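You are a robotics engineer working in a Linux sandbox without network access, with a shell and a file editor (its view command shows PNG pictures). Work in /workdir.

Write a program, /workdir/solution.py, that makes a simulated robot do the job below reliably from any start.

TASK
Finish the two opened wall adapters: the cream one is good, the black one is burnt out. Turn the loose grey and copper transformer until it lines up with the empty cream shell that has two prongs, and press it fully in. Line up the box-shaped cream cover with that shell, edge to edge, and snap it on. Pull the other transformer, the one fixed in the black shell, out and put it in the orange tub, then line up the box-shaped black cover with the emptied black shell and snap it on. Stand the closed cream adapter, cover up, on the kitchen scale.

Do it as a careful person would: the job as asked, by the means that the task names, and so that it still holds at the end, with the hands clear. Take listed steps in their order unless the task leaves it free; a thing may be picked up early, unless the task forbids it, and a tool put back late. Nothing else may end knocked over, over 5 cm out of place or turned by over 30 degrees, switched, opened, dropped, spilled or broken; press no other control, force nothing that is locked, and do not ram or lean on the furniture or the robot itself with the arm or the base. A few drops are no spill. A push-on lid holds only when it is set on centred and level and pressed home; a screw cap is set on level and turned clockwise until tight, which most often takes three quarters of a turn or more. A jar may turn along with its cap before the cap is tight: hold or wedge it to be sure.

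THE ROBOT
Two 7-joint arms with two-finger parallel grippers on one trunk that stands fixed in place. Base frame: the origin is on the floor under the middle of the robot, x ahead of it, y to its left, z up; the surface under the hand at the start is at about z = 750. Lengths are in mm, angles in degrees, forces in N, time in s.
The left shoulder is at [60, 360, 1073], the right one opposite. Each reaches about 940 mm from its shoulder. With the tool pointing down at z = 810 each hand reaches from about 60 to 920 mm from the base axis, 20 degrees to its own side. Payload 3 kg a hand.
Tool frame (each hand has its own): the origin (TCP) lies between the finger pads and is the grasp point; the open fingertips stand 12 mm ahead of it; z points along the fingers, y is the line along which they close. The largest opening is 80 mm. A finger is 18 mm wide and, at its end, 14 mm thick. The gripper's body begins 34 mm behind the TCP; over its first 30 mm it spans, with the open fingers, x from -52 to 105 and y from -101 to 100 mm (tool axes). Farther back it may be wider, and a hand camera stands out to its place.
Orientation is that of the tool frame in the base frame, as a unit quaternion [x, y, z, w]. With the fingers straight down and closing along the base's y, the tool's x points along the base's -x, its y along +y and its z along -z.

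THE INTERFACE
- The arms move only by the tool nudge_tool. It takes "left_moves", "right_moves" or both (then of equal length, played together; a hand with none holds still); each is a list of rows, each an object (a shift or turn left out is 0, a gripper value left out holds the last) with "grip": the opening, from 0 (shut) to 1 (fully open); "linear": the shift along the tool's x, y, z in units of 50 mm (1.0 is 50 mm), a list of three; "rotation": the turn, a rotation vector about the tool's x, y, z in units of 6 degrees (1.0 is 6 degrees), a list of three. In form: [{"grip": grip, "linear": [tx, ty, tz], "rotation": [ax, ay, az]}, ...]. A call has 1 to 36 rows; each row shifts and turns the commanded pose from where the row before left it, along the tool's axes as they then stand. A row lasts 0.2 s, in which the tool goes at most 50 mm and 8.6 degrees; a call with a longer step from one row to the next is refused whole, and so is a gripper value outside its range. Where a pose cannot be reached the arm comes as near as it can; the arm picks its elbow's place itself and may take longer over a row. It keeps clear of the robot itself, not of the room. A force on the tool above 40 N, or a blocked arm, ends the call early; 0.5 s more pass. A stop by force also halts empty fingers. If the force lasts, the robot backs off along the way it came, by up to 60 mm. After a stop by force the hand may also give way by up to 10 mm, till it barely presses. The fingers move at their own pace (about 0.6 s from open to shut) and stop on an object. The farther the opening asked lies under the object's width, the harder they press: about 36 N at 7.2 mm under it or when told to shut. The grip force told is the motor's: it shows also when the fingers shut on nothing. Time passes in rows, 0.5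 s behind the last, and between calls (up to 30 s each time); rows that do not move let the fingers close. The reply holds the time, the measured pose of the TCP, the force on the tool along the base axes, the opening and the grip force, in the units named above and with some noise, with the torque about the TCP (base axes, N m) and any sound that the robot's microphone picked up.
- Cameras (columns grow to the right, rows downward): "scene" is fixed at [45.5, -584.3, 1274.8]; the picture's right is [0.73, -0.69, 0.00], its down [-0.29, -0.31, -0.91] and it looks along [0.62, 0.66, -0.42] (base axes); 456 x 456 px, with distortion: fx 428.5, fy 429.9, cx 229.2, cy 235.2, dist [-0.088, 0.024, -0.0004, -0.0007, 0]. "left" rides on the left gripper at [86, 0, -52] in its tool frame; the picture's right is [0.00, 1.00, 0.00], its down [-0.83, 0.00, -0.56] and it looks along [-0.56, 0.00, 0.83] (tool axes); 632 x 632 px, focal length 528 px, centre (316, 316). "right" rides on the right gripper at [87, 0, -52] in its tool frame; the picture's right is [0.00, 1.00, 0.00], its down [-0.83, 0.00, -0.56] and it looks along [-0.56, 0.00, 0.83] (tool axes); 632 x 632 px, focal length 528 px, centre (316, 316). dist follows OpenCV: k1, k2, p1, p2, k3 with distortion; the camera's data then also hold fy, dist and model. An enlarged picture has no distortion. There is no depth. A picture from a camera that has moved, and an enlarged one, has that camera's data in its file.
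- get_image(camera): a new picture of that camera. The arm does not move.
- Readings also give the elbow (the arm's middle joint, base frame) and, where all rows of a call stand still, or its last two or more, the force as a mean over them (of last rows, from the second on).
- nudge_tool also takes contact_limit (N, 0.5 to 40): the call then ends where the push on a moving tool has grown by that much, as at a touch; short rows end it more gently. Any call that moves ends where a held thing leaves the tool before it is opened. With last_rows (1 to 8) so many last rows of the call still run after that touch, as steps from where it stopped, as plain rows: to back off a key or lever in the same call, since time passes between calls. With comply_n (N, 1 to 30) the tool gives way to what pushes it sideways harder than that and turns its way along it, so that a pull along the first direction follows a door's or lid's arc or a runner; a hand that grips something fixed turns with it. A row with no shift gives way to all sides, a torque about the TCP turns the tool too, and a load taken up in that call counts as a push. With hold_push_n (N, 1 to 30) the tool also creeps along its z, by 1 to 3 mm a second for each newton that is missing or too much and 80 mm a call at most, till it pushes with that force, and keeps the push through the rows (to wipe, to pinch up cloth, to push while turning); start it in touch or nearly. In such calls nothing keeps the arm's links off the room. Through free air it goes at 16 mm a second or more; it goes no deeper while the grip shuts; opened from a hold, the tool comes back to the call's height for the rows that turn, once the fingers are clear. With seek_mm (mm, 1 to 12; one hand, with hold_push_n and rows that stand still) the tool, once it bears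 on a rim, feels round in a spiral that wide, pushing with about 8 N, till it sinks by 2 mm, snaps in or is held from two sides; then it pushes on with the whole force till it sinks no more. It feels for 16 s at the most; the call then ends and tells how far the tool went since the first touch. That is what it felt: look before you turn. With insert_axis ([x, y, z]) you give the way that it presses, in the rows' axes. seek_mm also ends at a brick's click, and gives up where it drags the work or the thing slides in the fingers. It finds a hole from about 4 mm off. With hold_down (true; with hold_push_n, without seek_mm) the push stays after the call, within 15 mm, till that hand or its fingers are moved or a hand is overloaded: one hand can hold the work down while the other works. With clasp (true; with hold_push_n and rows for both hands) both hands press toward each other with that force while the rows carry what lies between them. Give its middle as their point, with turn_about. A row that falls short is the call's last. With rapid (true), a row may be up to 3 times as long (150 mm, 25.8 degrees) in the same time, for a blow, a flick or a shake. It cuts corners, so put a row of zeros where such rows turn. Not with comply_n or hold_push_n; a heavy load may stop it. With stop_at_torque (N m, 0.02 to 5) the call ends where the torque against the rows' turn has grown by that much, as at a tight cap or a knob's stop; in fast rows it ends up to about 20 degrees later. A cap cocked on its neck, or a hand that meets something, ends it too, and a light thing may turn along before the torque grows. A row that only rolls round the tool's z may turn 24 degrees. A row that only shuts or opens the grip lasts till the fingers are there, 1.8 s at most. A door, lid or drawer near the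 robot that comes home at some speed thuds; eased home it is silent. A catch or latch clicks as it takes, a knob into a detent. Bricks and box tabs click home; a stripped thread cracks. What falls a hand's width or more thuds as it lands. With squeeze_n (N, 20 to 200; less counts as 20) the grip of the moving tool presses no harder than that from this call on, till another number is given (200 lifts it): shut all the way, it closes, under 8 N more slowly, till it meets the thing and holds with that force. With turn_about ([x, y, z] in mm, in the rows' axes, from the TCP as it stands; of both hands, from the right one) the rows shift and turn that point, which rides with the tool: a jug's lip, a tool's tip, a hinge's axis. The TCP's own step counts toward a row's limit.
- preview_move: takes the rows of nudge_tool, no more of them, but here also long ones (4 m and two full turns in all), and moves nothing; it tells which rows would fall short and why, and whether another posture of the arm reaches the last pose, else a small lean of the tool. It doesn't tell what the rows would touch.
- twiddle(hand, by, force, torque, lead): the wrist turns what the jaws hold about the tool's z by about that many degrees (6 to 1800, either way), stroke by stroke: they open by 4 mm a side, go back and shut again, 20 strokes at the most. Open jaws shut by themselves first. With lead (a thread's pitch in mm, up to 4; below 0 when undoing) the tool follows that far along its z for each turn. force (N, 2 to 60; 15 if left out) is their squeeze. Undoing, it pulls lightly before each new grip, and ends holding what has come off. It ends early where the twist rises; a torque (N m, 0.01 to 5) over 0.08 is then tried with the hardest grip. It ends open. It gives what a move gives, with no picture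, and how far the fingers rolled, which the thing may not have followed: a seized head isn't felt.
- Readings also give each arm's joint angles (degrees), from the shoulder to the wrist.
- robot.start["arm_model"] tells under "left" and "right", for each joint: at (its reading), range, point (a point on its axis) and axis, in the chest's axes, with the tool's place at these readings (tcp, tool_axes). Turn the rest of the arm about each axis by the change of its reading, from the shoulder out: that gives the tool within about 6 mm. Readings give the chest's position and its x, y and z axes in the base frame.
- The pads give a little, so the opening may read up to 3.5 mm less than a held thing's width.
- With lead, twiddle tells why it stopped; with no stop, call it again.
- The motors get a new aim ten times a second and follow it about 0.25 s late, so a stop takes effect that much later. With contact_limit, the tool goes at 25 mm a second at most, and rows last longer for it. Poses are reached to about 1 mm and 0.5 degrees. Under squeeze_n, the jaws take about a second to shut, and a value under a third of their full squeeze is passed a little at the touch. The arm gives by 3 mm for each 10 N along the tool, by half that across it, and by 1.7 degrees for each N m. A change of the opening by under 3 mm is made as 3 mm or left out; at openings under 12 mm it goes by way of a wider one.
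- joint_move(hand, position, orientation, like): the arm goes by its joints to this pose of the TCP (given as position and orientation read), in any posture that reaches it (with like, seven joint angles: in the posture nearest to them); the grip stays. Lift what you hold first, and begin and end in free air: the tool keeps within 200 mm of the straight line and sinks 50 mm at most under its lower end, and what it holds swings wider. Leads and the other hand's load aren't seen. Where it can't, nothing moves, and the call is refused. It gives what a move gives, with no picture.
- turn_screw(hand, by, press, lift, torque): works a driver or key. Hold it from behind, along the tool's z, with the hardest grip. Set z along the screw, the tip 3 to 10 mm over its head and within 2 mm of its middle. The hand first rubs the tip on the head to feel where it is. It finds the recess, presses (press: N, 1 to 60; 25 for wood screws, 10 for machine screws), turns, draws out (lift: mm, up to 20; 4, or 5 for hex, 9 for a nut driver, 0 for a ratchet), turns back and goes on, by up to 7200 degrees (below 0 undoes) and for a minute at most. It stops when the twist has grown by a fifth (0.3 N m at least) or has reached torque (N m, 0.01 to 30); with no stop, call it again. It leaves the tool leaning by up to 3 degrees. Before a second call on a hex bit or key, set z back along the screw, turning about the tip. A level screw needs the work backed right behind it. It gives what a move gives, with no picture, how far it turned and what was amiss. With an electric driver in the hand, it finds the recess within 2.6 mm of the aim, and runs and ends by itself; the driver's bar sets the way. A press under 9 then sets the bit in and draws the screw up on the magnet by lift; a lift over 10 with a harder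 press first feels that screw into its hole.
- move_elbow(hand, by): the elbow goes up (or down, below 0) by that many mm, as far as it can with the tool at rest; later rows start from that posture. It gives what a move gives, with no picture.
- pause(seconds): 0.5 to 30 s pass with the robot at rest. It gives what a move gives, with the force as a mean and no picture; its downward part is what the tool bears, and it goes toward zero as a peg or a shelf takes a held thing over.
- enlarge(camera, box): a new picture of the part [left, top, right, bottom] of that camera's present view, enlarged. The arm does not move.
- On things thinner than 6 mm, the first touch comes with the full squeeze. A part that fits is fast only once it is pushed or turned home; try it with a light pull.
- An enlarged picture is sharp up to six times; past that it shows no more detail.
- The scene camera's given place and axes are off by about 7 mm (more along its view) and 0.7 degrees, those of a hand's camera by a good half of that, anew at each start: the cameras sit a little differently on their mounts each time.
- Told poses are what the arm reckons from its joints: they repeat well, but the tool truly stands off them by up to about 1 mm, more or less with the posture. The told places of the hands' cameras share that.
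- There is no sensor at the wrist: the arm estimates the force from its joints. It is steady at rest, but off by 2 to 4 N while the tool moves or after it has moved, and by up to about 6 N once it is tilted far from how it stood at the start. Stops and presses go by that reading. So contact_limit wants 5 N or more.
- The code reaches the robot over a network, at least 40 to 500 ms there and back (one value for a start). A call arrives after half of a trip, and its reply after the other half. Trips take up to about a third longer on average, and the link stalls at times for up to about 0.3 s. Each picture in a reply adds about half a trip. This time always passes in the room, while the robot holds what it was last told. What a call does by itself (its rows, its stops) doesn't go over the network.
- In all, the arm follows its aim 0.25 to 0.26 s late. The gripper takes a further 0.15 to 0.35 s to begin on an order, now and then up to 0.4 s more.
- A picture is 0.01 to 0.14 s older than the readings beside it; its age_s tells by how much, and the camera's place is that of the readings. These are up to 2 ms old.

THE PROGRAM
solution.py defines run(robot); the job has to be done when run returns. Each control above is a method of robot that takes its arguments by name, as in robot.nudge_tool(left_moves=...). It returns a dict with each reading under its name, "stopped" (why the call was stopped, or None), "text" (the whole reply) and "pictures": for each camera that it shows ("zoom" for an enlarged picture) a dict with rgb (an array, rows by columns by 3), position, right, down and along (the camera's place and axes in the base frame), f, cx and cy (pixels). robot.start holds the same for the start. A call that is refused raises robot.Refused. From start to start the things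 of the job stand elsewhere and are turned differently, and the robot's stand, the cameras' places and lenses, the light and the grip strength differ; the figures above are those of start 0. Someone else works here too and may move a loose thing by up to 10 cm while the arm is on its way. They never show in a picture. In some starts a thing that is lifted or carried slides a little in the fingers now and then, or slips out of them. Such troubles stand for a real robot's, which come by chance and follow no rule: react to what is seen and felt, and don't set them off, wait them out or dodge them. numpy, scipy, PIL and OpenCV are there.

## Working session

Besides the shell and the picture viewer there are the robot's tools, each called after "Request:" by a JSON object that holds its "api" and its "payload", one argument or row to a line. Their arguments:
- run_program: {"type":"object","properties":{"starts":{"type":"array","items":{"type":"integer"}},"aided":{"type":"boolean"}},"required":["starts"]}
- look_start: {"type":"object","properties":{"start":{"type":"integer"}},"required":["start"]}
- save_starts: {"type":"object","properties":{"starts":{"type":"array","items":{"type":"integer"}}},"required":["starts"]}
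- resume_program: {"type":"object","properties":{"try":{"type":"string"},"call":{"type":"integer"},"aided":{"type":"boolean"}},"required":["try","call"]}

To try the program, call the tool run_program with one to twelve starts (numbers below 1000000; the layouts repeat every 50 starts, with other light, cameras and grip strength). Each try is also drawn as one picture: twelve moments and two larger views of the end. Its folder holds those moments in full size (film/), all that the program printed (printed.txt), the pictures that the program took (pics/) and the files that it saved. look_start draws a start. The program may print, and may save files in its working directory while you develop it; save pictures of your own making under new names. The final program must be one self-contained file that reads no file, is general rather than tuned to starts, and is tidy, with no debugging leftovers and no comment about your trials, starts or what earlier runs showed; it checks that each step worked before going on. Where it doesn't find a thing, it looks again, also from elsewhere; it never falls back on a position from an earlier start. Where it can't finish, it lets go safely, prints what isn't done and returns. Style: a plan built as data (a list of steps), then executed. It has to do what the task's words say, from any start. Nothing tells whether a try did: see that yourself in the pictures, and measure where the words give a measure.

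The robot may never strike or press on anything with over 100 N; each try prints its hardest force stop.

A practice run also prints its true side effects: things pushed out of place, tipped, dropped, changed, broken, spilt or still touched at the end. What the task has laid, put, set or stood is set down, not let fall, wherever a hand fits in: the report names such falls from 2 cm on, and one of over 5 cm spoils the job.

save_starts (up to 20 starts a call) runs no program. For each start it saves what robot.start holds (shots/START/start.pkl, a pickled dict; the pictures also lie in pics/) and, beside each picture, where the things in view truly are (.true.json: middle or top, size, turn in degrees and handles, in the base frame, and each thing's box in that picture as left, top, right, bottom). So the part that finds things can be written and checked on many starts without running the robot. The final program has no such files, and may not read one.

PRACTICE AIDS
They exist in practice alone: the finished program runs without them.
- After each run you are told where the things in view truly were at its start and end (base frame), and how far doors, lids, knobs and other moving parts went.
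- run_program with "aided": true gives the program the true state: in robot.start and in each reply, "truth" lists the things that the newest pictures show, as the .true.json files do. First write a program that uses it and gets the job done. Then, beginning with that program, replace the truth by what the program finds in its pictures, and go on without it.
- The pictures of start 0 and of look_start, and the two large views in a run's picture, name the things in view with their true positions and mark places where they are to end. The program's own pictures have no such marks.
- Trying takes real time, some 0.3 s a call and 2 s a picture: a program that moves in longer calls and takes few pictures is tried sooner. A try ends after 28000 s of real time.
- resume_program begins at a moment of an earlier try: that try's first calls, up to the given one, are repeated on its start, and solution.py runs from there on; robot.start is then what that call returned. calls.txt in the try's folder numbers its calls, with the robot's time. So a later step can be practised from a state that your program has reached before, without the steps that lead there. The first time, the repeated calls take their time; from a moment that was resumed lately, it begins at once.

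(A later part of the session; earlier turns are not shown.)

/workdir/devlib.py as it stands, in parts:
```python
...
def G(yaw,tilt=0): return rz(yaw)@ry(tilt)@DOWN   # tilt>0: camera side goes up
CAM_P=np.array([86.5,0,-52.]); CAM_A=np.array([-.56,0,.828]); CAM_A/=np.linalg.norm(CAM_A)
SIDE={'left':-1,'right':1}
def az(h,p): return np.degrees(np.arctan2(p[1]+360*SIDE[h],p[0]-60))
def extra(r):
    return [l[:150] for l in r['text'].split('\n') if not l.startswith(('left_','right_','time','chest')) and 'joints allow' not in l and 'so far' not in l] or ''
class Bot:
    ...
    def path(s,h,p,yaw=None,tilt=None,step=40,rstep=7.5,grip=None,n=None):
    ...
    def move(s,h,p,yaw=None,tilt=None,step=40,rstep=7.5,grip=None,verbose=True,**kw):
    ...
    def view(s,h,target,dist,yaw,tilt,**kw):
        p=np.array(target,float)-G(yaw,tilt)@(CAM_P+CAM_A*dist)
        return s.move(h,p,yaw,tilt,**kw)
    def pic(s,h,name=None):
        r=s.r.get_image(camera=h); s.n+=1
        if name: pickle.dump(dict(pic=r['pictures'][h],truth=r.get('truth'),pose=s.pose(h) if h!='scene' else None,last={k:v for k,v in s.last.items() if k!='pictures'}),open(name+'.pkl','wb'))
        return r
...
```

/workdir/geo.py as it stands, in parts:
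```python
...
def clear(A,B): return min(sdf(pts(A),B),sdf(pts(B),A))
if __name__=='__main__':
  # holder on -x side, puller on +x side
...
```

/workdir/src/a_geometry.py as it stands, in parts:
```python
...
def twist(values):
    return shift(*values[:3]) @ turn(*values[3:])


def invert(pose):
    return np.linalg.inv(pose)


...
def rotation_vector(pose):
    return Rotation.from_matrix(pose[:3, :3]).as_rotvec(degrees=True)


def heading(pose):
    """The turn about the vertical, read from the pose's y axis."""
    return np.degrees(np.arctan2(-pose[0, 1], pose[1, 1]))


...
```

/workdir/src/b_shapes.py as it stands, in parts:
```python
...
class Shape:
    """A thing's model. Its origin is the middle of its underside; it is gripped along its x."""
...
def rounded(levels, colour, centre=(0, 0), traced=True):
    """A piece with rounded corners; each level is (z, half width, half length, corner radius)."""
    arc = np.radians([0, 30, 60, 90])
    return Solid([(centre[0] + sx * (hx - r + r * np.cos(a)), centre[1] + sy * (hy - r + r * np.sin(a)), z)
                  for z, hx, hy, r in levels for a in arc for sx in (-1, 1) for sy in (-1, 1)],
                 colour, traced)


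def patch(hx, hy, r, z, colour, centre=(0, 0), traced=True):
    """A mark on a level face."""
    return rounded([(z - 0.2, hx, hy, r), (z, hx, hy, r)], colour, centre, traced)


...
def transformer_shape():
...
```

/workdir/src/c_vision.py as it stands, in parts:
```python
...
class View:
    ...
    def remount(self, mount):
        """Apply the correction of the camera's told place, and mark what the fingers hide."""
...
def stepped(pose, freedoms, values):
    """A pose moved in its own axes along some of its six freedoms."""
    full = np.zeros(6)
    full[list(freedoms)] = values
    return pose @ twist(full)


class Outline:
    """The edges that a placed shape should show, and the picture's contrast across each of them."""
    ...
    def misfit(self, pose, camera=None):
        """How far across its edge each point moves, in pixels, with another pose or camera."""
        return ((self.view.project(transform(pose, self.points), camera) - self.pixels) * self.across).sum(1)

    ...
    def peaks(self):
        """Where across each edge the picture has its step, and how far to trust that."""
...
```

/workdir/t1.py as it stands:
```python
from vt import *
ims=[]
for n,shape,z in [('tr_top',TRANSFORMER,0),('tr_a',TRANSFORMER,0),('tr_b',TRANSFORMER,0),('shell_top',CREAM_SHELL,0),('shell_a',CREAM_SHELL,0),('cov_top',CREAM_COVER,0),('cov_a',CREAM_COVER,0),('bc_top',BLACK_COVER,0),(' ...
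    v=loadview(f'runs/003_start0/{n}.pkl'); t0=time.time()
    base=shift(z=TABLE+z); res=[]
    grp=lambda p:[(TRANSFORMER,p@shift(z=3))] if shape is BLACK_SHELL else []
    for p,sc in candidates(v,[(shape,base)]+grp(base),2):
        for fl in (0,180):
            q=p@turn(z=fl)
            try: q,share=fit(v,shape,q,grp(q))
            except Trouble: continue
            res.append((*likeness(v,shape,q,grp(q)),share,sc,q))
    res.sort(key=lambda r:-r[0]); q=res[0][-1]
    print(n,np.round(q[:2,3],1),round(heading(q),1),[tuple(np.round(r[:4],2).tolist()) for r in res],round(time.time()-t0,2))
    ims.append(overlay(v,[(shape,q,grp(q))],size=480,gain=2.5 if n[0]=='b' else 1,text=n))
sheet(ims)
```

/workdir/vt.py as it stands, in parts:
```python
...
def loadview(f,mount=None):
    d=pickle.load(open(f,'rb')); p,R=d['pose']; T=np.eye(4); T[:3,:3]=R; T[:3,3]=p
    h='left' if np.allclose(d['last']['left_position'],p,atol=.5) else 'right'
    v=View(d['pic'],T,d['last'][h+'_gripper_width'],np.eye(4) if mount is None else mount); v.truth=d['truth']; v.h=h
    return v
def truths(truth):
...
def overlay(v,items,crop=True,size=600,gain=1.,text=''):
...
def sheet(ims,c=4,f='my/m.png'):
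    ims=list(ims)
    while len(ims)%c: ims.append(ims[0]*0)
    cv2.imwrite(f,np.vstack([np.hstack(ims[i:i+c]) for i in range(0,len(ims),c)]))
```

View /workdir/my/m.png

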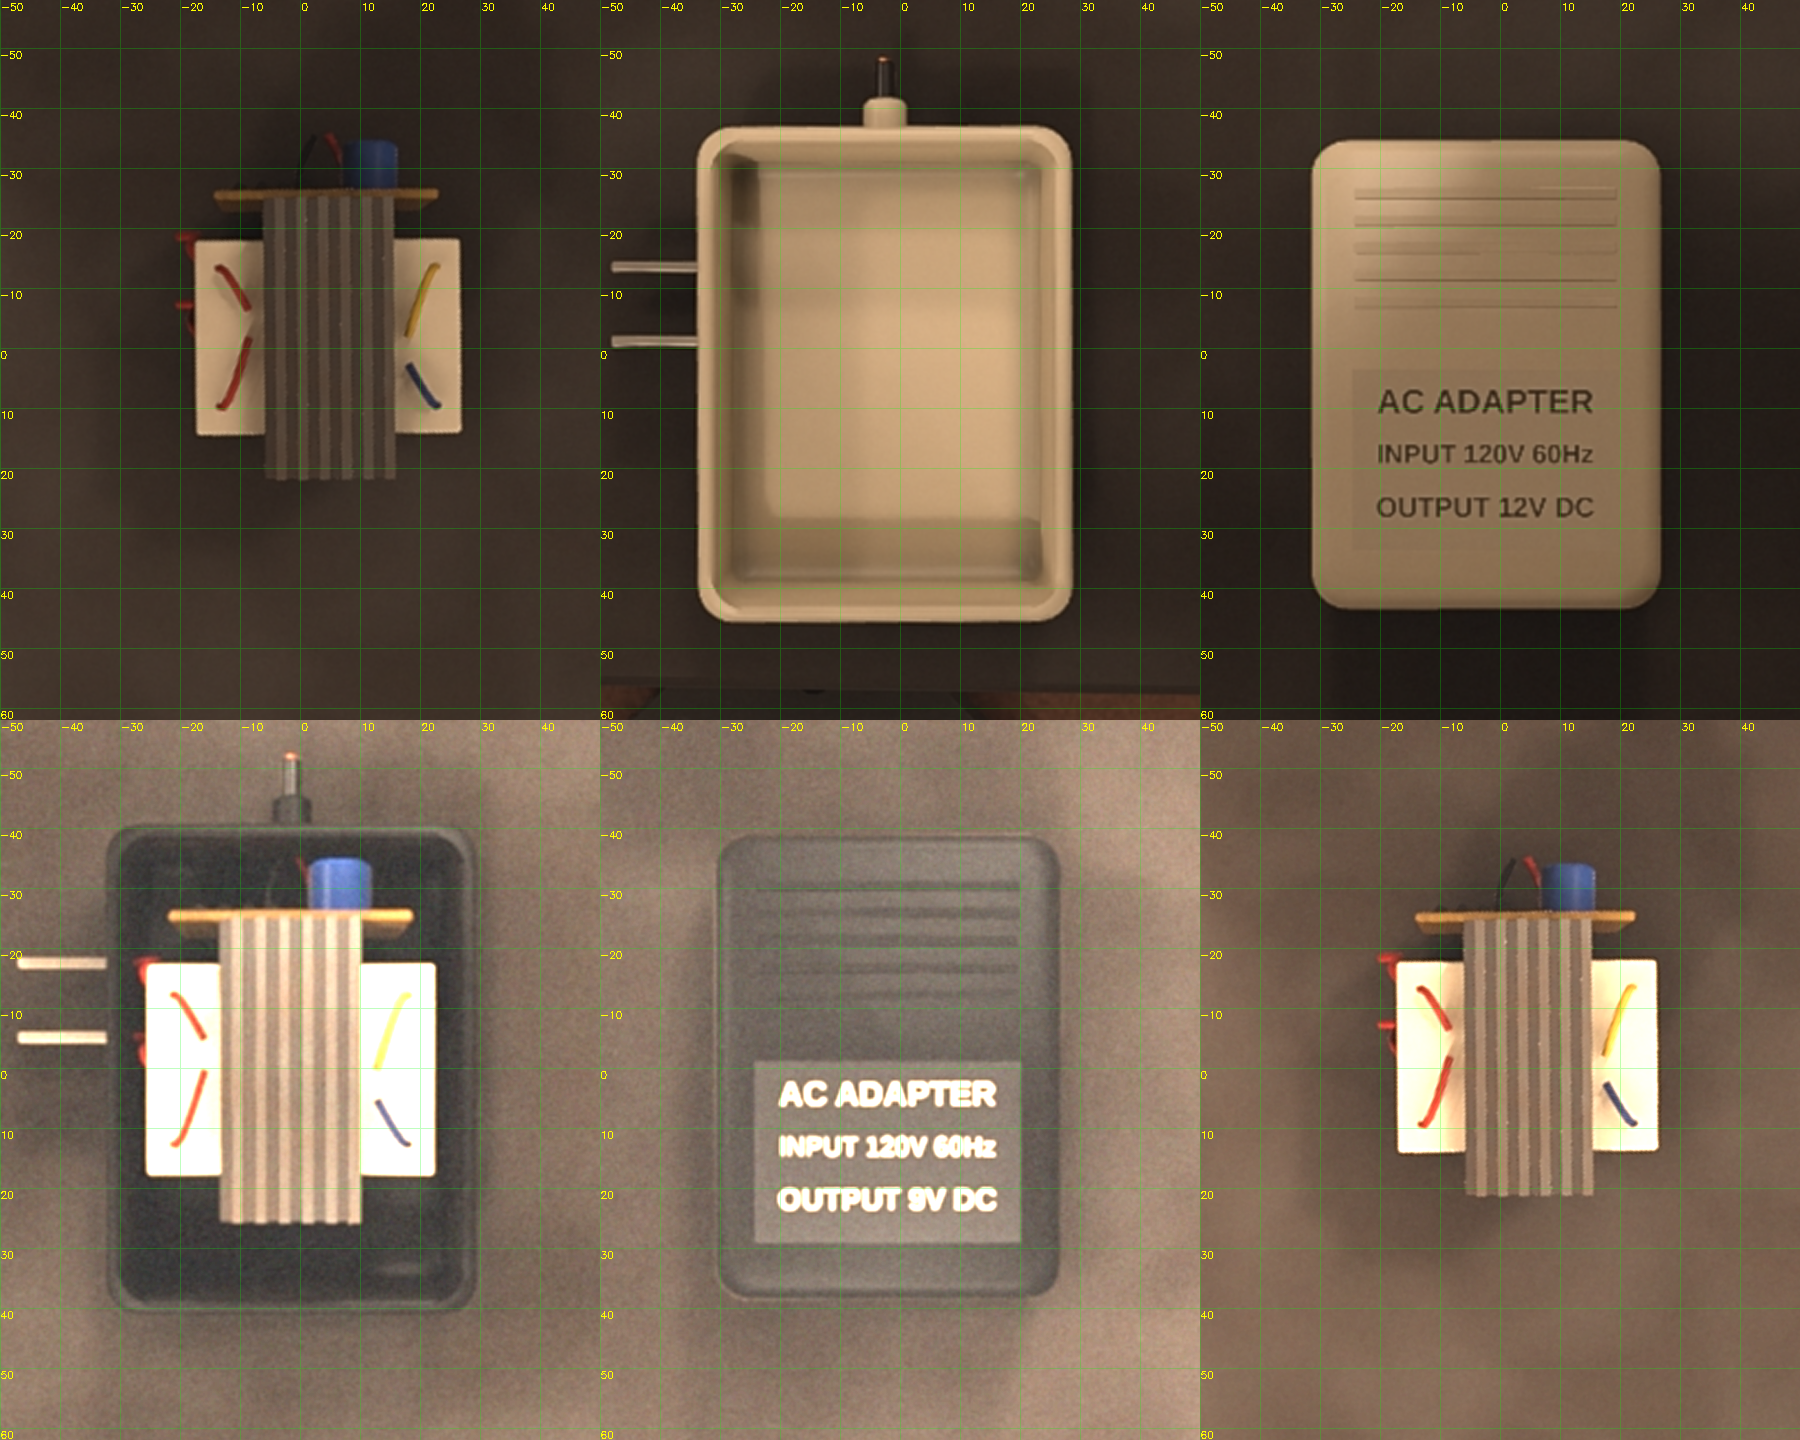

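```bash
cd /workdir && python3 - <<'E'
s=open('vt.py').read()
s=s.replace("""    h='left' if np.allclose""","""    d.setdefault('last',{'left_position':p*0,'right_gripper_width':80})
    h='left' if np.allclose""")
open('vt.py','w').write(s)
E
rm my/m.png; python3 t1.py
```

```text
tr_top [ 556.2 -193.1] 115.5 [(0.94, 0.86, 0.76, 0.85), (0.91, 0.87, 0.81, 0.85), (0.57, 0.54, 0.11, 0.45), (0.56, 0.56, 0.12, 0.45)] 0.28
tr_a [ 554.  -195.5] 115.0 [(0.84, 0.93, 0.4, 0.84), (0.78, 0.93, 0.38, 0.84), (0.33, 0.69, 0.27, 0.51), (0.32, 0.72, 0.33, 0.51)] 0.4
tr_b [ 560.5 -189.8] 115.4 [(0.82, 0.91, 0.51, 0.76), (0.81, 0.92, 0.47, 0.76), (0.28, 0.94, 0.23, 0.51), (0.21, 0.92, 0.22, 0.51)] 0.38
shell_top [472.2 -66.4] -87.9 [(0.93, 0.88, 0.68, 0.92), (0.91, 0.89, 0.55, 0.92), (0.66, 0.84, 0.3, 0.67), (0.63, 0.83, 0.44, 0.67)] 0.3
shell_a [477.3 -68.5] -87.5 [(0.95, 0.88, 0.54, 0.85), (0.92, 0.95, 0.53, 0.85), (0.6, 0.53, 0.35, 0.65), (0.59, 0.63, 0.23, 0.65)] 0.26
cov_top [ 615.6 -367.5] -90.1 [(0.95, 0.98, 0.91, 0.94), (0.91, 0.98, 0.55, 0.94), (0.12, 0.97, 0.01, 0.61), (0.1, 0.96, 0.0, 0.61)] 0.25
cov_a [ 615.  -367.2] -89.7 [(0.91, 1.0, 0.78, 0.95), (0.87, 1.0, 0.58, 0.95), (0.48, 1.0, 0.35, 0.51), (0.29, 1.0, 0.5, 0.51)] 0.43
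bc_top [600.2 172.2] -90.1 [(0.79, 0.98, 0.88, 0.68), (0.08, 0.74, 0.04, 0.5), (-0.34, 0.98, 0.35, 0.68), (-0.46, 0.72, 0.0, 0.5)] 0.44
bs_top [599.8  21.6] -90.0 [(0.94, 0.86, 0.8, 0.92), (0.9, 0.86, 0.89, 0.92), (0.51, 0.85, 0.24, 0.69), (0.49, 0.87, 0.22, 0.69)] 0.28
bs_a [608.3  22.1] 88.0 [(0.54, 0.48, 0.26, 0.58), (0.42, 0.52, 0.33, 0.58), (-0.02, 0.64, 0.05, 0.51), (-0.19, 0.66, 0.03, 0.51)] 0.51
bs_b [497.1 -47.7] -19.9 [(0.35, 0.38, 0.0, 0.49), (0.16, 0.54, 0.26, 0.54), (0.16, 0.51, 0.32, 0.54), (0.14, 0.45, 0.13, 0.49)] 0.33
bs_top [598.   21.4] -90.1 [(0.89, 0.49, 0.7, 0.83), (0.81, 0.5, 0.52, 0.83), (0.2, 0.32, 0.1, 0.58), (0.12, 0.36, 0.19, 0.58)] 0.35
```

```bash
cd /workdir && cat > solution.py <<'E'
import sys; sys.path.insert(0,'/workdir')
from devlib import *
def run(robot):
    b=Bot(robot)
    allt=[]
    for k,(x,y,t) in enumerate([(400,250,30),(560,220,15)]):
        for h in SIDE:
            p=np.array([x,-SIDE[h]*y,1200.])-G(0,t)@CAM_P
            r=b.move(h,p,0,t,verbose=False)
        for h in SIDE: allt+=b.pic(h,'ov%d%s'%(k,h[0]))['truth']
    allt+=robot.start['truth']
    def get(n,f=lambda x:True): return [np.array(x.get('centre',x.get('top')),float) for x in allt if x['name']==n and f(x)][0]
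    bt=get('adapter transformer',lambda x:x['centre'][2]>770)
    jobs={'right':[('T',get('adapter transformer',lambda x:x['centre'][2]<770)),('S',get('cream adapter shell')),('C',get('adapter cover',lambda x:x['centre'][1]<0))],
          'left':[('BT',bt),('BC',get('adapter cover',lambda x:x['centre'][1]>0))]}
    for h in ('right','left'):
        o='left' if h=='right' else 'right'
        b.move(o,[400,-SIDE[o]*480,1050],0,0,verbose=False)
        for n,c in jobs[h]:
            c=c.copy(); c[2]=775
            for i,(rho,t,d) in enumerate([(-70,0,170),(-10,25,200),(50,-10,230),(110,10,170),(170,34,180)][::1 if n in 'T C BT' .split() else -1]):
                r=b.view(h,c,d,az(h,c)+SIDE[h]*rho,t,verbose=False)
                if r['stopped']: print(n,i,extra(r))
                b.pic(h,'%s_%d'%(n,i))
E
```

```text
(no output)
```

Request:
{"api": "run_program", "payload": {
  "starts": [21,22,10,38],
  "aided": true
}}

```text
start 21: the program ran to its end; ended at 96 s after 60 calls; force stops 0; side effects: none; picture: runs/015_start21/film.png
truly, at the start (base frame, mm): adapter transformer middle [580.0, -91.0, 769.0], turned 40.0 degrees; cream adapter shell top [451.0, -233.0, 753.0], turned 18.0 degrees; wall adapter middle [441.0, -229.0, 761.0], turned 18.0 degrees; adapter transformer middle [558.0, 73.0, 772.0], turned -90.0 degrees; copper tub middle [780.0, 310.0, 782.0], turned -88.0 degrees; wall adapter middle [557.0, 78.0, 761.0], turned -90.0 degrees; kitchen scale pan top [788.0, 100.0, 768.0], turned -90.0 degrees; adapter cover middle [570.0, -320.0, 765.0], turned -90.0 degrees; adapter cover middle [550.0, 220.0, 765.0], turned -90.0 degrees; bundled power cord middle [718.0, -102.0, 763.0], turned -90.0 degrees;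 kitchen scale tare button middle [684.0, 45.0, 769.0], slid to -0.0 (shut 0.0, open 2.0); kitchen scale middle [770.0, 100.0, 759.0], turned -90.0 degrees; small copper coil middle [820.0, 340.0, 760.0], turned -90.0 degrees
truly, at the end (base frame, mm): adapter transformer middle [580.0, -91.0, 769.0], turned 40.0 degrees; cream adapter shell top [451.0, -233.0, 753.0], turned 18.0 degrees; wall adapter middle [441.0, -229.0, 761.0], turned 18.0 degrees; adapter transformer middle [558.0, 73.0, 772.0], turned -90.0 degrees; copper tub middle [780.0, 310.0, 782.0], turned -88.0 degrees; wall adapter middle [557.0, 78.0, 761.0], turned -90.0 degrees; kitchen scale pan top [788.0, 100.0, 768.0], turned -90.0 degrees; adapter cover middle [550.0, 220.0, 765.0], turned -90.0 degrees; kitchen scale middle [770.0, 100.0, 759.0], turned -90.0 degrees; small copper coil middle [820.0, 340.0, 760.0], turned -90.0 degrees; adapter cover middle [570.0, -320.0, 765.0], turned -90.0 degrees; boards tub middle [784.0, 500.0, 782.0], turned -92.0 degrees; bundled power cord middle [718.0, -102.0, 763.0], turned -90.0 degrees; power lead middle [814.0, -51.0, 767.0]; cord strain relief middle [869.0, -47.0, 818.0], turned -81.0 degrees; inner power wire middle [906.0, -50.0, 820.0]
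truly, parts that move: kitchen scale tare button slides from 0 (shut) to 2 (open) mm: -0 at the start, -0 to -0 on the way, -0 at the end

start 22: the program ran to its end; ended at 80 s after 60 calls; force stops 0; side effects: none; picture: runs/015_start22/film.png
truly, at the start (base frame, mm): adapter transformer middle [556.0, -231.0, 769.0], turned 71.0 degrees; cream adapter shell top [421.0, -163.0, 753.0], turned 139.0 degrees; wall adapter middle [423.0, -173.0, 761.0], turned 139.0 degrees; adapter transformer middle [558.0, 73.0, 772.0], turned -90.0 degrees; copper tub middle [780.0, 310.0, 782.0], turned -88.0 degrees; wall adapter middle [557.0, 78.0, 761.0], turned -90.0 degrees; kitchen scale pan top [788.0, 100.0, 768.0], turned -90.0 degrees; adapter cover middle [550.0, 220.0, 765.0], turned -90.0 degrees; adapter cover middle [570.0, -320.0, 765.0], turned -90.0 degrees; bundled power cord middle [718.0, -102.0, 763.0], turned -90.0 degrees; kitchen scale tare button middle [684.0, 45.0, 769.0], slid to -0.0 (shut 0.0, open 2.0); gold cable connector middle [823.0, -322.0, 756.0], turned -167.0 degrees; antenna cable end middle [860.0, -305.0, 761.0]; kitchen scale middle [770.0, 100.0, 759.0], turned -90.0 degrees; small copper coil middle [820.0, 340.0, 760.0], turned -90.0 degrees; antenna lead middle [907.0, -296.0, 774.0]
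truly, at the end (base frame, mm): adapter transformer middle [556.0, -231.0, 769.0], turned 71.0 degrees; cream adapter shell top [421.0, -163.0, 753.0], turned 139.0 degrees; wall adapter middle [423.0, -173.0, 761.0], turned 139.0 degrees; adapter transformer middle [558.0, 73.0, 772.0], turned -90.0 degrees; copper tub middle [780.0, 310.0, 782.0], turned -88.0 degrees; wall adapter middle [557.0, 78.0, 761.0], turned -90.0 degrees; kitchen scale pan top [788.0, 100.0, 768.0], turned -90.0 degrees; adapter cover middle [550.0, 220.0, 765.0], turned -90.0 degrees; kitchen scale middle [770.0, 100.0, 759.0], turned -90.0 degrees; small copper coil middle [820.0, 340.0, 760.0], turned -90.0 degrees; adapter cover middle [570.0, -320.0, 765.0], turned -90.0 degrees; boards tub middle [784.0, 500.0, 782.0], turned -92.0 degrees; bundled power cord middle [718.0, -102.0, 763.0], turned -90.0 degrees; power lead middle [814.0, -51.0, 767.0]
truly, parts that move: kitchen scale tare button slides from 0 (shut) to 2 (open) mm: -0 at the start, -0 to -0 on the way, -0 at the end

start 10: the program ran to its end; ended at 88 s after 60 calls; force stops 0; side effects: none; picture: runs/015_start10/film.png
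truly, at the start (base frame, mm): adapter transformer middle [570.0, -69.0, 769.0], turned -112.0 degrees; cream adapter shell top [380.0, -40.0, 753.0], turned -55.0 degrees; wall adapter middle [381.0, -30.0, 761.0], turned -55.0 degrees; adapter transformer middle [508.0, 73.0, 772.0], turned -90.0 degrees; copper tub middle [730.0, 310.0, 782.0], turned -88.0 degrees; wall adapter middle [507.0, 78.0, 761.0], turned -90.0 degrees; kitchen scale pan top [738.0, 100.0, 768.0], turned -90.0 degrees; adapter cover middle [500.0, 220.0, 765.0], turned -90.0 degrees; bundled power cord middle [668.0, -102.0, 763.0], turned -90.0 degrees; cord strain relief middle [819.0, -47.0, 818.0], turned -81.0 degrees; adapter cover middle [520.0, -320.0, 765.0], turned -90.0 degrees; power lead middle [764.0, -51.0, 767.0]; inner power wire middle [856.0, -50.0, 820.0]; gold cable connector middle [773.0, -322.0, 756.0], turned -167.0 degrees; kitchen scale tare button middle [634.0, 45.0, 769.0], slid to -0.0 (shut 0.0, open 2.0); antenna cable end middle [810.0, -305.0, 761.0]
truly, at the end (base frame, mm): adapter transformer middle [570.0, -69.0, 769.0], turned -112.0 degrees; cream adapter shell top [380.0, -40.0, 753.0], turned -55.0 degrees; wall adapter middle [381.0, -30.0, 761.0], turned -55.0 degrees; adapter transformer middle [508.0, 73.0, 772.0], turned -90.0 degrees; copper tub middle [730.0, 310.0, 782.0], turned -88.0 degrees; wall adapter middle [507.0, 78.0, 761.0], turned -90.0 degrees; kitchen scale pan top [738.0, 100.0, 768.0], turned -90.0 degrees; adapter cover middle [500.0, 220.0, 765.0], turned -90.0 degrees; kitchen scale tare button middle [634.0, 45.0, 769.0], slid to -0.0 (shut 0.0, open 2.0); kitchen scale middle [720.0, 100.0, 759.0], turned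 -90.0 degrees; small copper coil middle [770.0, 340.0, 760.0], turned -90.0 degrees; adapter cover middle [520.0, -320.0, 765.0], turned -90.0 degrees; boards tub middle [734.0, 500.0, 782.0], turned -92.0 degrees; bundled power cord middle [668.0, -102.0, 763.0], turned -90.0 degrees; power lead middle [764.0, -51.0, 767.0]; cord strain relief middle [819.0, -47.0, 818.0], turned -81.0 degrees
truly, parts that move: kitchen scale tare button slides from 0 (shut) to 2 (open) mm: -0 at the start, -0 to -0 on the way, -0 at the end

start 38: the program ran to its end; ended at 108 s after 60 calls; force stops 0; side effects: none; picture: runs/015_start38/film.png
truly, at the start (base frame, mm): adapter transformer middle [427.0, -37.0, 769.0], turned 96.0 degrees; cream adapter shell top [547.0, -54.0, 753.0], turned 8.0 degrees; wall adapter middle [538.0, -49.0, 761.0], turned 8.0 degrees; adapter transformer middle [558.0, 73.0, 772.0], turned -90.0 degrees; copper tub middle [780.0, 310.0, 782.0], turned -88.0 degrees; wall adapter middle [557.0, 78.0, 761.0], turned -90.0 degrees; kitchen scale pan top [788.0, 100.0, 768.0], turned -90.0 degrees; adapter cover middle [550.0, 220.0, 765.0], turned -90.0 degrees; adapter cover middle [570.0, -320.0, 765.0], turned -90.0 degrees; bundled power cord middle [718.0, -102.0, 763.0], turned -90.0 degrees; kitchen scale tare button middle [684.0, 45.0, 769.0], slid to -0.0 (shut 0.0, open 2.0); power lead middle [814.0, -51.0, 767.0]; gold cable connector middle [823.0, -322.0, 756.0], turned -167.0 degrees; cord strain relief middle [869.0, -47.0, 818.0], turned -81.0 degrees; kitchen scale middle [770.0, 100.0, 759.0], turned -90.0 degrees; antenna cable end middle [860.0, -305.0, 761.0]
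truly, at the end (base frame, mm): adapter transformer middle [427.0, -37.0, 769.0], turned 96.0 degrees; cream adapter shell top [547.0, -54.0, 753.0], turned 8.0 degrees; wall adapter middle [538.0, -49.0, 761.0], turned 8.0 degrees; adapter transformer middle [558.0, 73.0, 772.0], turned -90.0 degrees; copper tub middle [780.0, 310.0, 782.0], turned -88.0 degrees; wall adapter middle [557.0, 78.0, 761.0], turned -90.0 degrees; kitchen scale pan top [788.0, 100.0, 768.0], turned -90.0 degrees; adapter cover middle [550.0, 220.0, 765.0], turned -90.0 degrees; kitchen scale middle [770.0, 100.0, 759.0], turned -90.0 degrees; small copper coil middle [820.0, 340.0, 760.0], turned -90.0 degrees; adapter cover middle [570.0, -320.0, 765.0], turned -90.0 degrees; boards tub middle [784.0, 500.0, 782.0], turned -92.0 degrees; bundled power cord middle [718.0, -102.0, 763.0], turned -90.0 degrees
truly, parts that move: kitchen scale tare button slides from 0 (shut) to 2 (open) mm: -0 at the start, -0 to -0 on the way, -0 at the end
```

```bash
cd /workdir && cat > ba.py <<'E'
from vt import *
from scipy.spatial import cKDTree
import scipy.sparse as sp
P0=dict(fx=22.2,fy=16.3,fz=33.7,cx=11,cy=24,cz=38,
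 s0=28,s1=30,s1z=3,s2=31,sr=6,sz=22,sl=10,px=47,pu0=7.5,pu1=20,pw=.8,pz0=8,pz1=14.3,
 c0=31,c1=29.5,c2=28.3,c3=26,cr=6,cl=10,l0=-29,l1=1,lx=22,tx=18,t0=-4.4,t1=-13.2,t2=-22,h0=2,h1=1.5,h2=1.6,lz=30.05)
def shapes(p):
    g=type('g',(),p); T=transformer_shape().solids
    T=Shape([box((-g.cx,g.cx),(-g.cy,g.cy),(0,g.cz),T[0].colour),box((-g.fx,g.fx),(-g.fy,g.fy),(g.fz-1.2,g.fz),T[1].colour)]+T[2:])
    def sh(B):
        s=B.solids; c=s[0].colour
        return Shape([rounded([(0,g.s0,g.s0+g.sl,g.sr-2),(g.s1z,g.s1,g.s1+g.sl,g.sr),(g.sz,g.s2,g.s2+g.sl,g.sr)],c),patch(28,38,3.5,g.sz+.05,s[1].colour,traced=False)]+[box((-g.px,-30),(u-g.pw,u+g.pw),(g.pz0,g.pz1),s[2].colour) for u in (g.pu0,g.pu1)]+s[4:])
    def cv(B):
        s=B.solids
        return Shape([rounded([(0,g.c0,g.c0+g.cl,g.cr),(26,g.c1,g.c1+g.cl,g.cr),(29,g.c2,g.c2+g.cl,g.cr-1),(30,g.c3,g.c3+g.cl,g.cr-3)],s[0].colour),box((-g.lx,g.lx),(g.l0,g.l1),(29.9,g.lz),s[1].colour)]+[box((-g.tx,g.tx),(y-h,y+h),(30,g.lz+.05),s[2].colour) for y,h in((g.t0,g.h0),(g.t1,g.h1),(g.t2,g.h2))])
    return dict(T=T,BT=T,S=sh(CREAM_SHELL),C=cv(CREAM_COVER),BC=cv(BLACK_COVER))
if __name__=='__main__':
  SH=shapes(P0); obs=[]; poses={}; mounts={}
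  for s in (21,22,10,38):
    for n in ('T','S','C','BT','BC'):
      for i in range(5):
        v=loadview(f'runs/015_start{s}/{n}_{i}.pkl'); aim=v.origin+v.camera[:3,2]*(v.origin[2]-775)/-v.camera[2,2]
        q=min([p for k,p in truths(v.truth) if k==n[-1]],key=lambda p:np.linalg.norm(p[:3,3]-aim))
        poses.setdefault((s,n),q); mounts[s,v.h]=np.eye(4)
        q,_=fit(v,SH[n],q,[],ranges=(10,10,4)); q,_=fit(v,SH[n],q,[],fine=ALL_FREEDOMS,ranges=(2,2,1))
        obs.append([s,n,v,q])
  tru0=dict(poses); p=dict(P0); keys=list(p); mk=list(mounts); pk=list(poses)
  nb=len(keys)+6*len(mk)+3*len(pk)
  for it in range(6):
    SH=shapes(p); D={}
    for k in keys:
        S2=shapes({**p,k:p[k]+.003})
        for n in SH:
            a=SH[n].edges[:,0]; b=S2[n].edges[:,0]; d,j=cKDTree(b).query(a); D[n,k]=np.where(d[:,None]<.02,(b[j]-a)/.003,0)
    J=[];R=[];W=[];rep={}
    for oi,o in enumerate(obs):
        s,n,v,q=o; m=mounts[s,v.h]; v.remount(m); base=poses[s,n]
        O=Outline(v,SH[n],q if it==0 else base,[],1.5); off,tr=O.peaks(); idx=cKDTree(SH[n].edges[:,0]).query(O.points)[1]
        r0=O.misfit(base); j=np.zeros((len(r0),nb+6*len(obs))); pts=O.points.copy()
        for a,k in enumerate(keys): O.points=pts+.1*D[n,k][idx]; j[:,a]=(O.misfit(base)-r0)*10
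        O.points=pts; c=len(keys)+6*mk.index((s,v.h))
        for a in range(6): j[:,c+a]=j[:,nb+6*oi+a]=(O.misfit(base,v.camera@twist(np.eye(6)[a]*.05))-r0)*20
        c=len(keys)+6*len(mk)+3*pk.index((s,n))
        for a in range(3): j[:,c+a]=(O.misfit(stepped(base,ON_TABLE,np.eye(3)[a]*.05))-r0)*20
        J.append(sp.csr_matrix(j));R.append(off-r0);W.append(tr); rep.setdefault(n,[]).extend(((off-r0)/O.scale)[tr>0])
    J=sp.vstack(J).tocsr();R=np.concatenate(R);W=np.concatenate(W); x=np.zeros(J.shape[1])
    prior=np.r_[np.full(len(keys),1.),np.full(nb-len(keys),.01),np.tile([10,10,10,300,300,300],len(obs))]
    for soft in (30,5,2,1,.7,.7) if it==0 else (2,1,.7,.7):
        w=W/(1+((J@x-R)/soft)**2); x=np.linalg.solve((J.T@sp.diags(w)@J).toarray()+np.diag(prior),J.T@(w*R))
    for a,k in enumerate(keys): p[k]+=x[a]
    for a,k in enumerate(mk): mounts[k]=mounts[k]@twist(x[len(keys)+6*a:][:6])
    for a,k in enumerate(pk): poses[k]=stepped(poses[k],ON_TABLE,x[len(keys)+6*len(mk)+3*a:][:3])
    print(it,{n:round(float(np.median(np.abs(r))),2) for n,r in rep.items()},'px',round(np.median(np.abs(J@x-R)[W>0]),2),'per-view',x[nb:].reshape(-1,6).std(0).round(2))
  print({k:round(float(v),2) for k,v in p.items()})
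  for k in mk: print(k,mounts[k][:3,3].round(1),rotation_vector(mounts[k]).round(2))
  for n in ('T','S','C','BT','BC'): print(n,[np.r_[(invert(tru0[k])@poses[k])[:2,3],heading(invert(tru0[k])@poses[k])].round(1).tolist() for k in pk if k[1]==n])
  pickle.dump((p,mounts,poses),open('ba.pkl','wb'))
  sheet([overlay(v,[(SH[n],poses[s,n],[])],size=400,gain=2.5 if n=='BC' else 1,text=f'{s}{n}') for s,n,v,q in obs if s==21 and n!='BT'],5)
E
time python3 ba.py
```

```text
0 {'T': 2.13, 'S': 2.61, 'C': 2.34, 'BT': 2.31, 'BC': 1.94} px 0.21 per-view [0.12 0.15 0.18 0.02 0.01 0.  ]
1 {'T': 0.2, 'S': 0.19, 'C': 0.16, 'BT': 0.15, 'BC': 0.23} px 0.22 per-view [0.11 0.14 0.18 0.02 0.01 0.  ]
2 {'T': 0.15, 'S': 0.15, 'C': 0.14, 'BT': 0.17, 'BC': 0.22} px 0.18 per-view [0.11 0.16 0.18 0.02 0.01 0.  ]
3 {'T': 0.15, 'S': 0.16, 'C': 0.12, 'BT': 0.19, 'BC': 0.22} px 0.19 per-view [0.11 0.16 0.19 0.02 0.01 0.  ]
4 {'T': 0.15, 'S': 0.15, 'C': 0.13, 'BT': 0.19, 'BC': 0.22} px 0.19 per-view [0.11 0.16 0.19 0.02 0.01 0.  ]
5 {'T': 0.14, 'S': 0.16, 'C': 0.13, 'BT': 0.19, 'BC': 0.23} px 0.19 per-view [0.11 0.16 0.19 0.02 0.01 0.  ]
{'fx': 22.12, 'fy': 16.2, 'fz': 32.95, 'cx': 10.61, 'cy': 23.1, 'cz': 37.82, 's0': 29.01, 's1': 31.02, 's1z': 2.3, 's2': 30.94, 'sr': 5.34, 'sz': 21.47, 'sl': 10.01, 'px': 46.98, 'pu0': 5.63, 'pu1': 18.49, 'pw': 0.81, 'pz0': 8.12, 'pz1': 14.14, 'c0': 31.07, 'c1': 29.31, 'c2': 27.85, 'c3': 26.0, 'cr': 5.72, 'cl': 10.13, 'l0': -29.33, 'l1': 1.02, 'lx': 22.24, 'tx': 17.82, 't0': -4.37, 't1': -13.16, 't2': -21.99, 'h0': 1.94, 'h1': 1.57, 'h2': 1.73, 'lz': 29.92}
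(21, 'right') [-1.1  0.9  1.4] [-0.44 -0.03 -0.63]
(21, 'left') [ 0.6  1.7 -5.1] [ 0.25  0.66 -0.18]
(22, 'right') [-4.3 -5.5 -6.9] [-0.57 -0.12  0.1 ]
(22, 'left') [-1.7 -1.3 -7.4] [0.55 0.28 0.42]
(10, 'right') [-0.9  2.1  6.7] [-0.02 -0.03 -0.54]
(10, 'left') [ 3.7 -2.9  3.6] [-0.03  0.11 -0.35]
(38, 'right') [ 1.1  1.8 -2.4] [-0.77  0.39 -0.2 ]
(38, 'left') [-0.1 -1.8  6.6] [-0.18  0.53  0.26]
T [[-0.1, -1.3, 0.1], [0.9, -1.6, 0.2], [0.1, -0.2, 0.8], [1.3, -0.7, 0.4]]
S [[0.2, -1.2, -0.1], [-0.7, -0.9, 0.4], [-0.5, 0.6, 0.4], [0.6, 0.9, -0.1]]
C [[0.7, 0.1, 0.4], [-0.3, 1.3, -0.1], [-0.6, 0.4, 0.3], [-0.7, 0.2, 0.2]]
BT [[-0.6, -1.6, 0.2], [1.1, -1.5, -0.3], [1.9, -0.6, 0.1], [1.5, -1.4, 0.2]]
BC [[-1.1, -0.6, 0.3], [0.4, -0.4, -0.2], [1.5, 0.5, 0.1], [1.0, -0.3, 0.3]]
real	0m18.143s
user	0m17.791s
sys	0m1.194s
```

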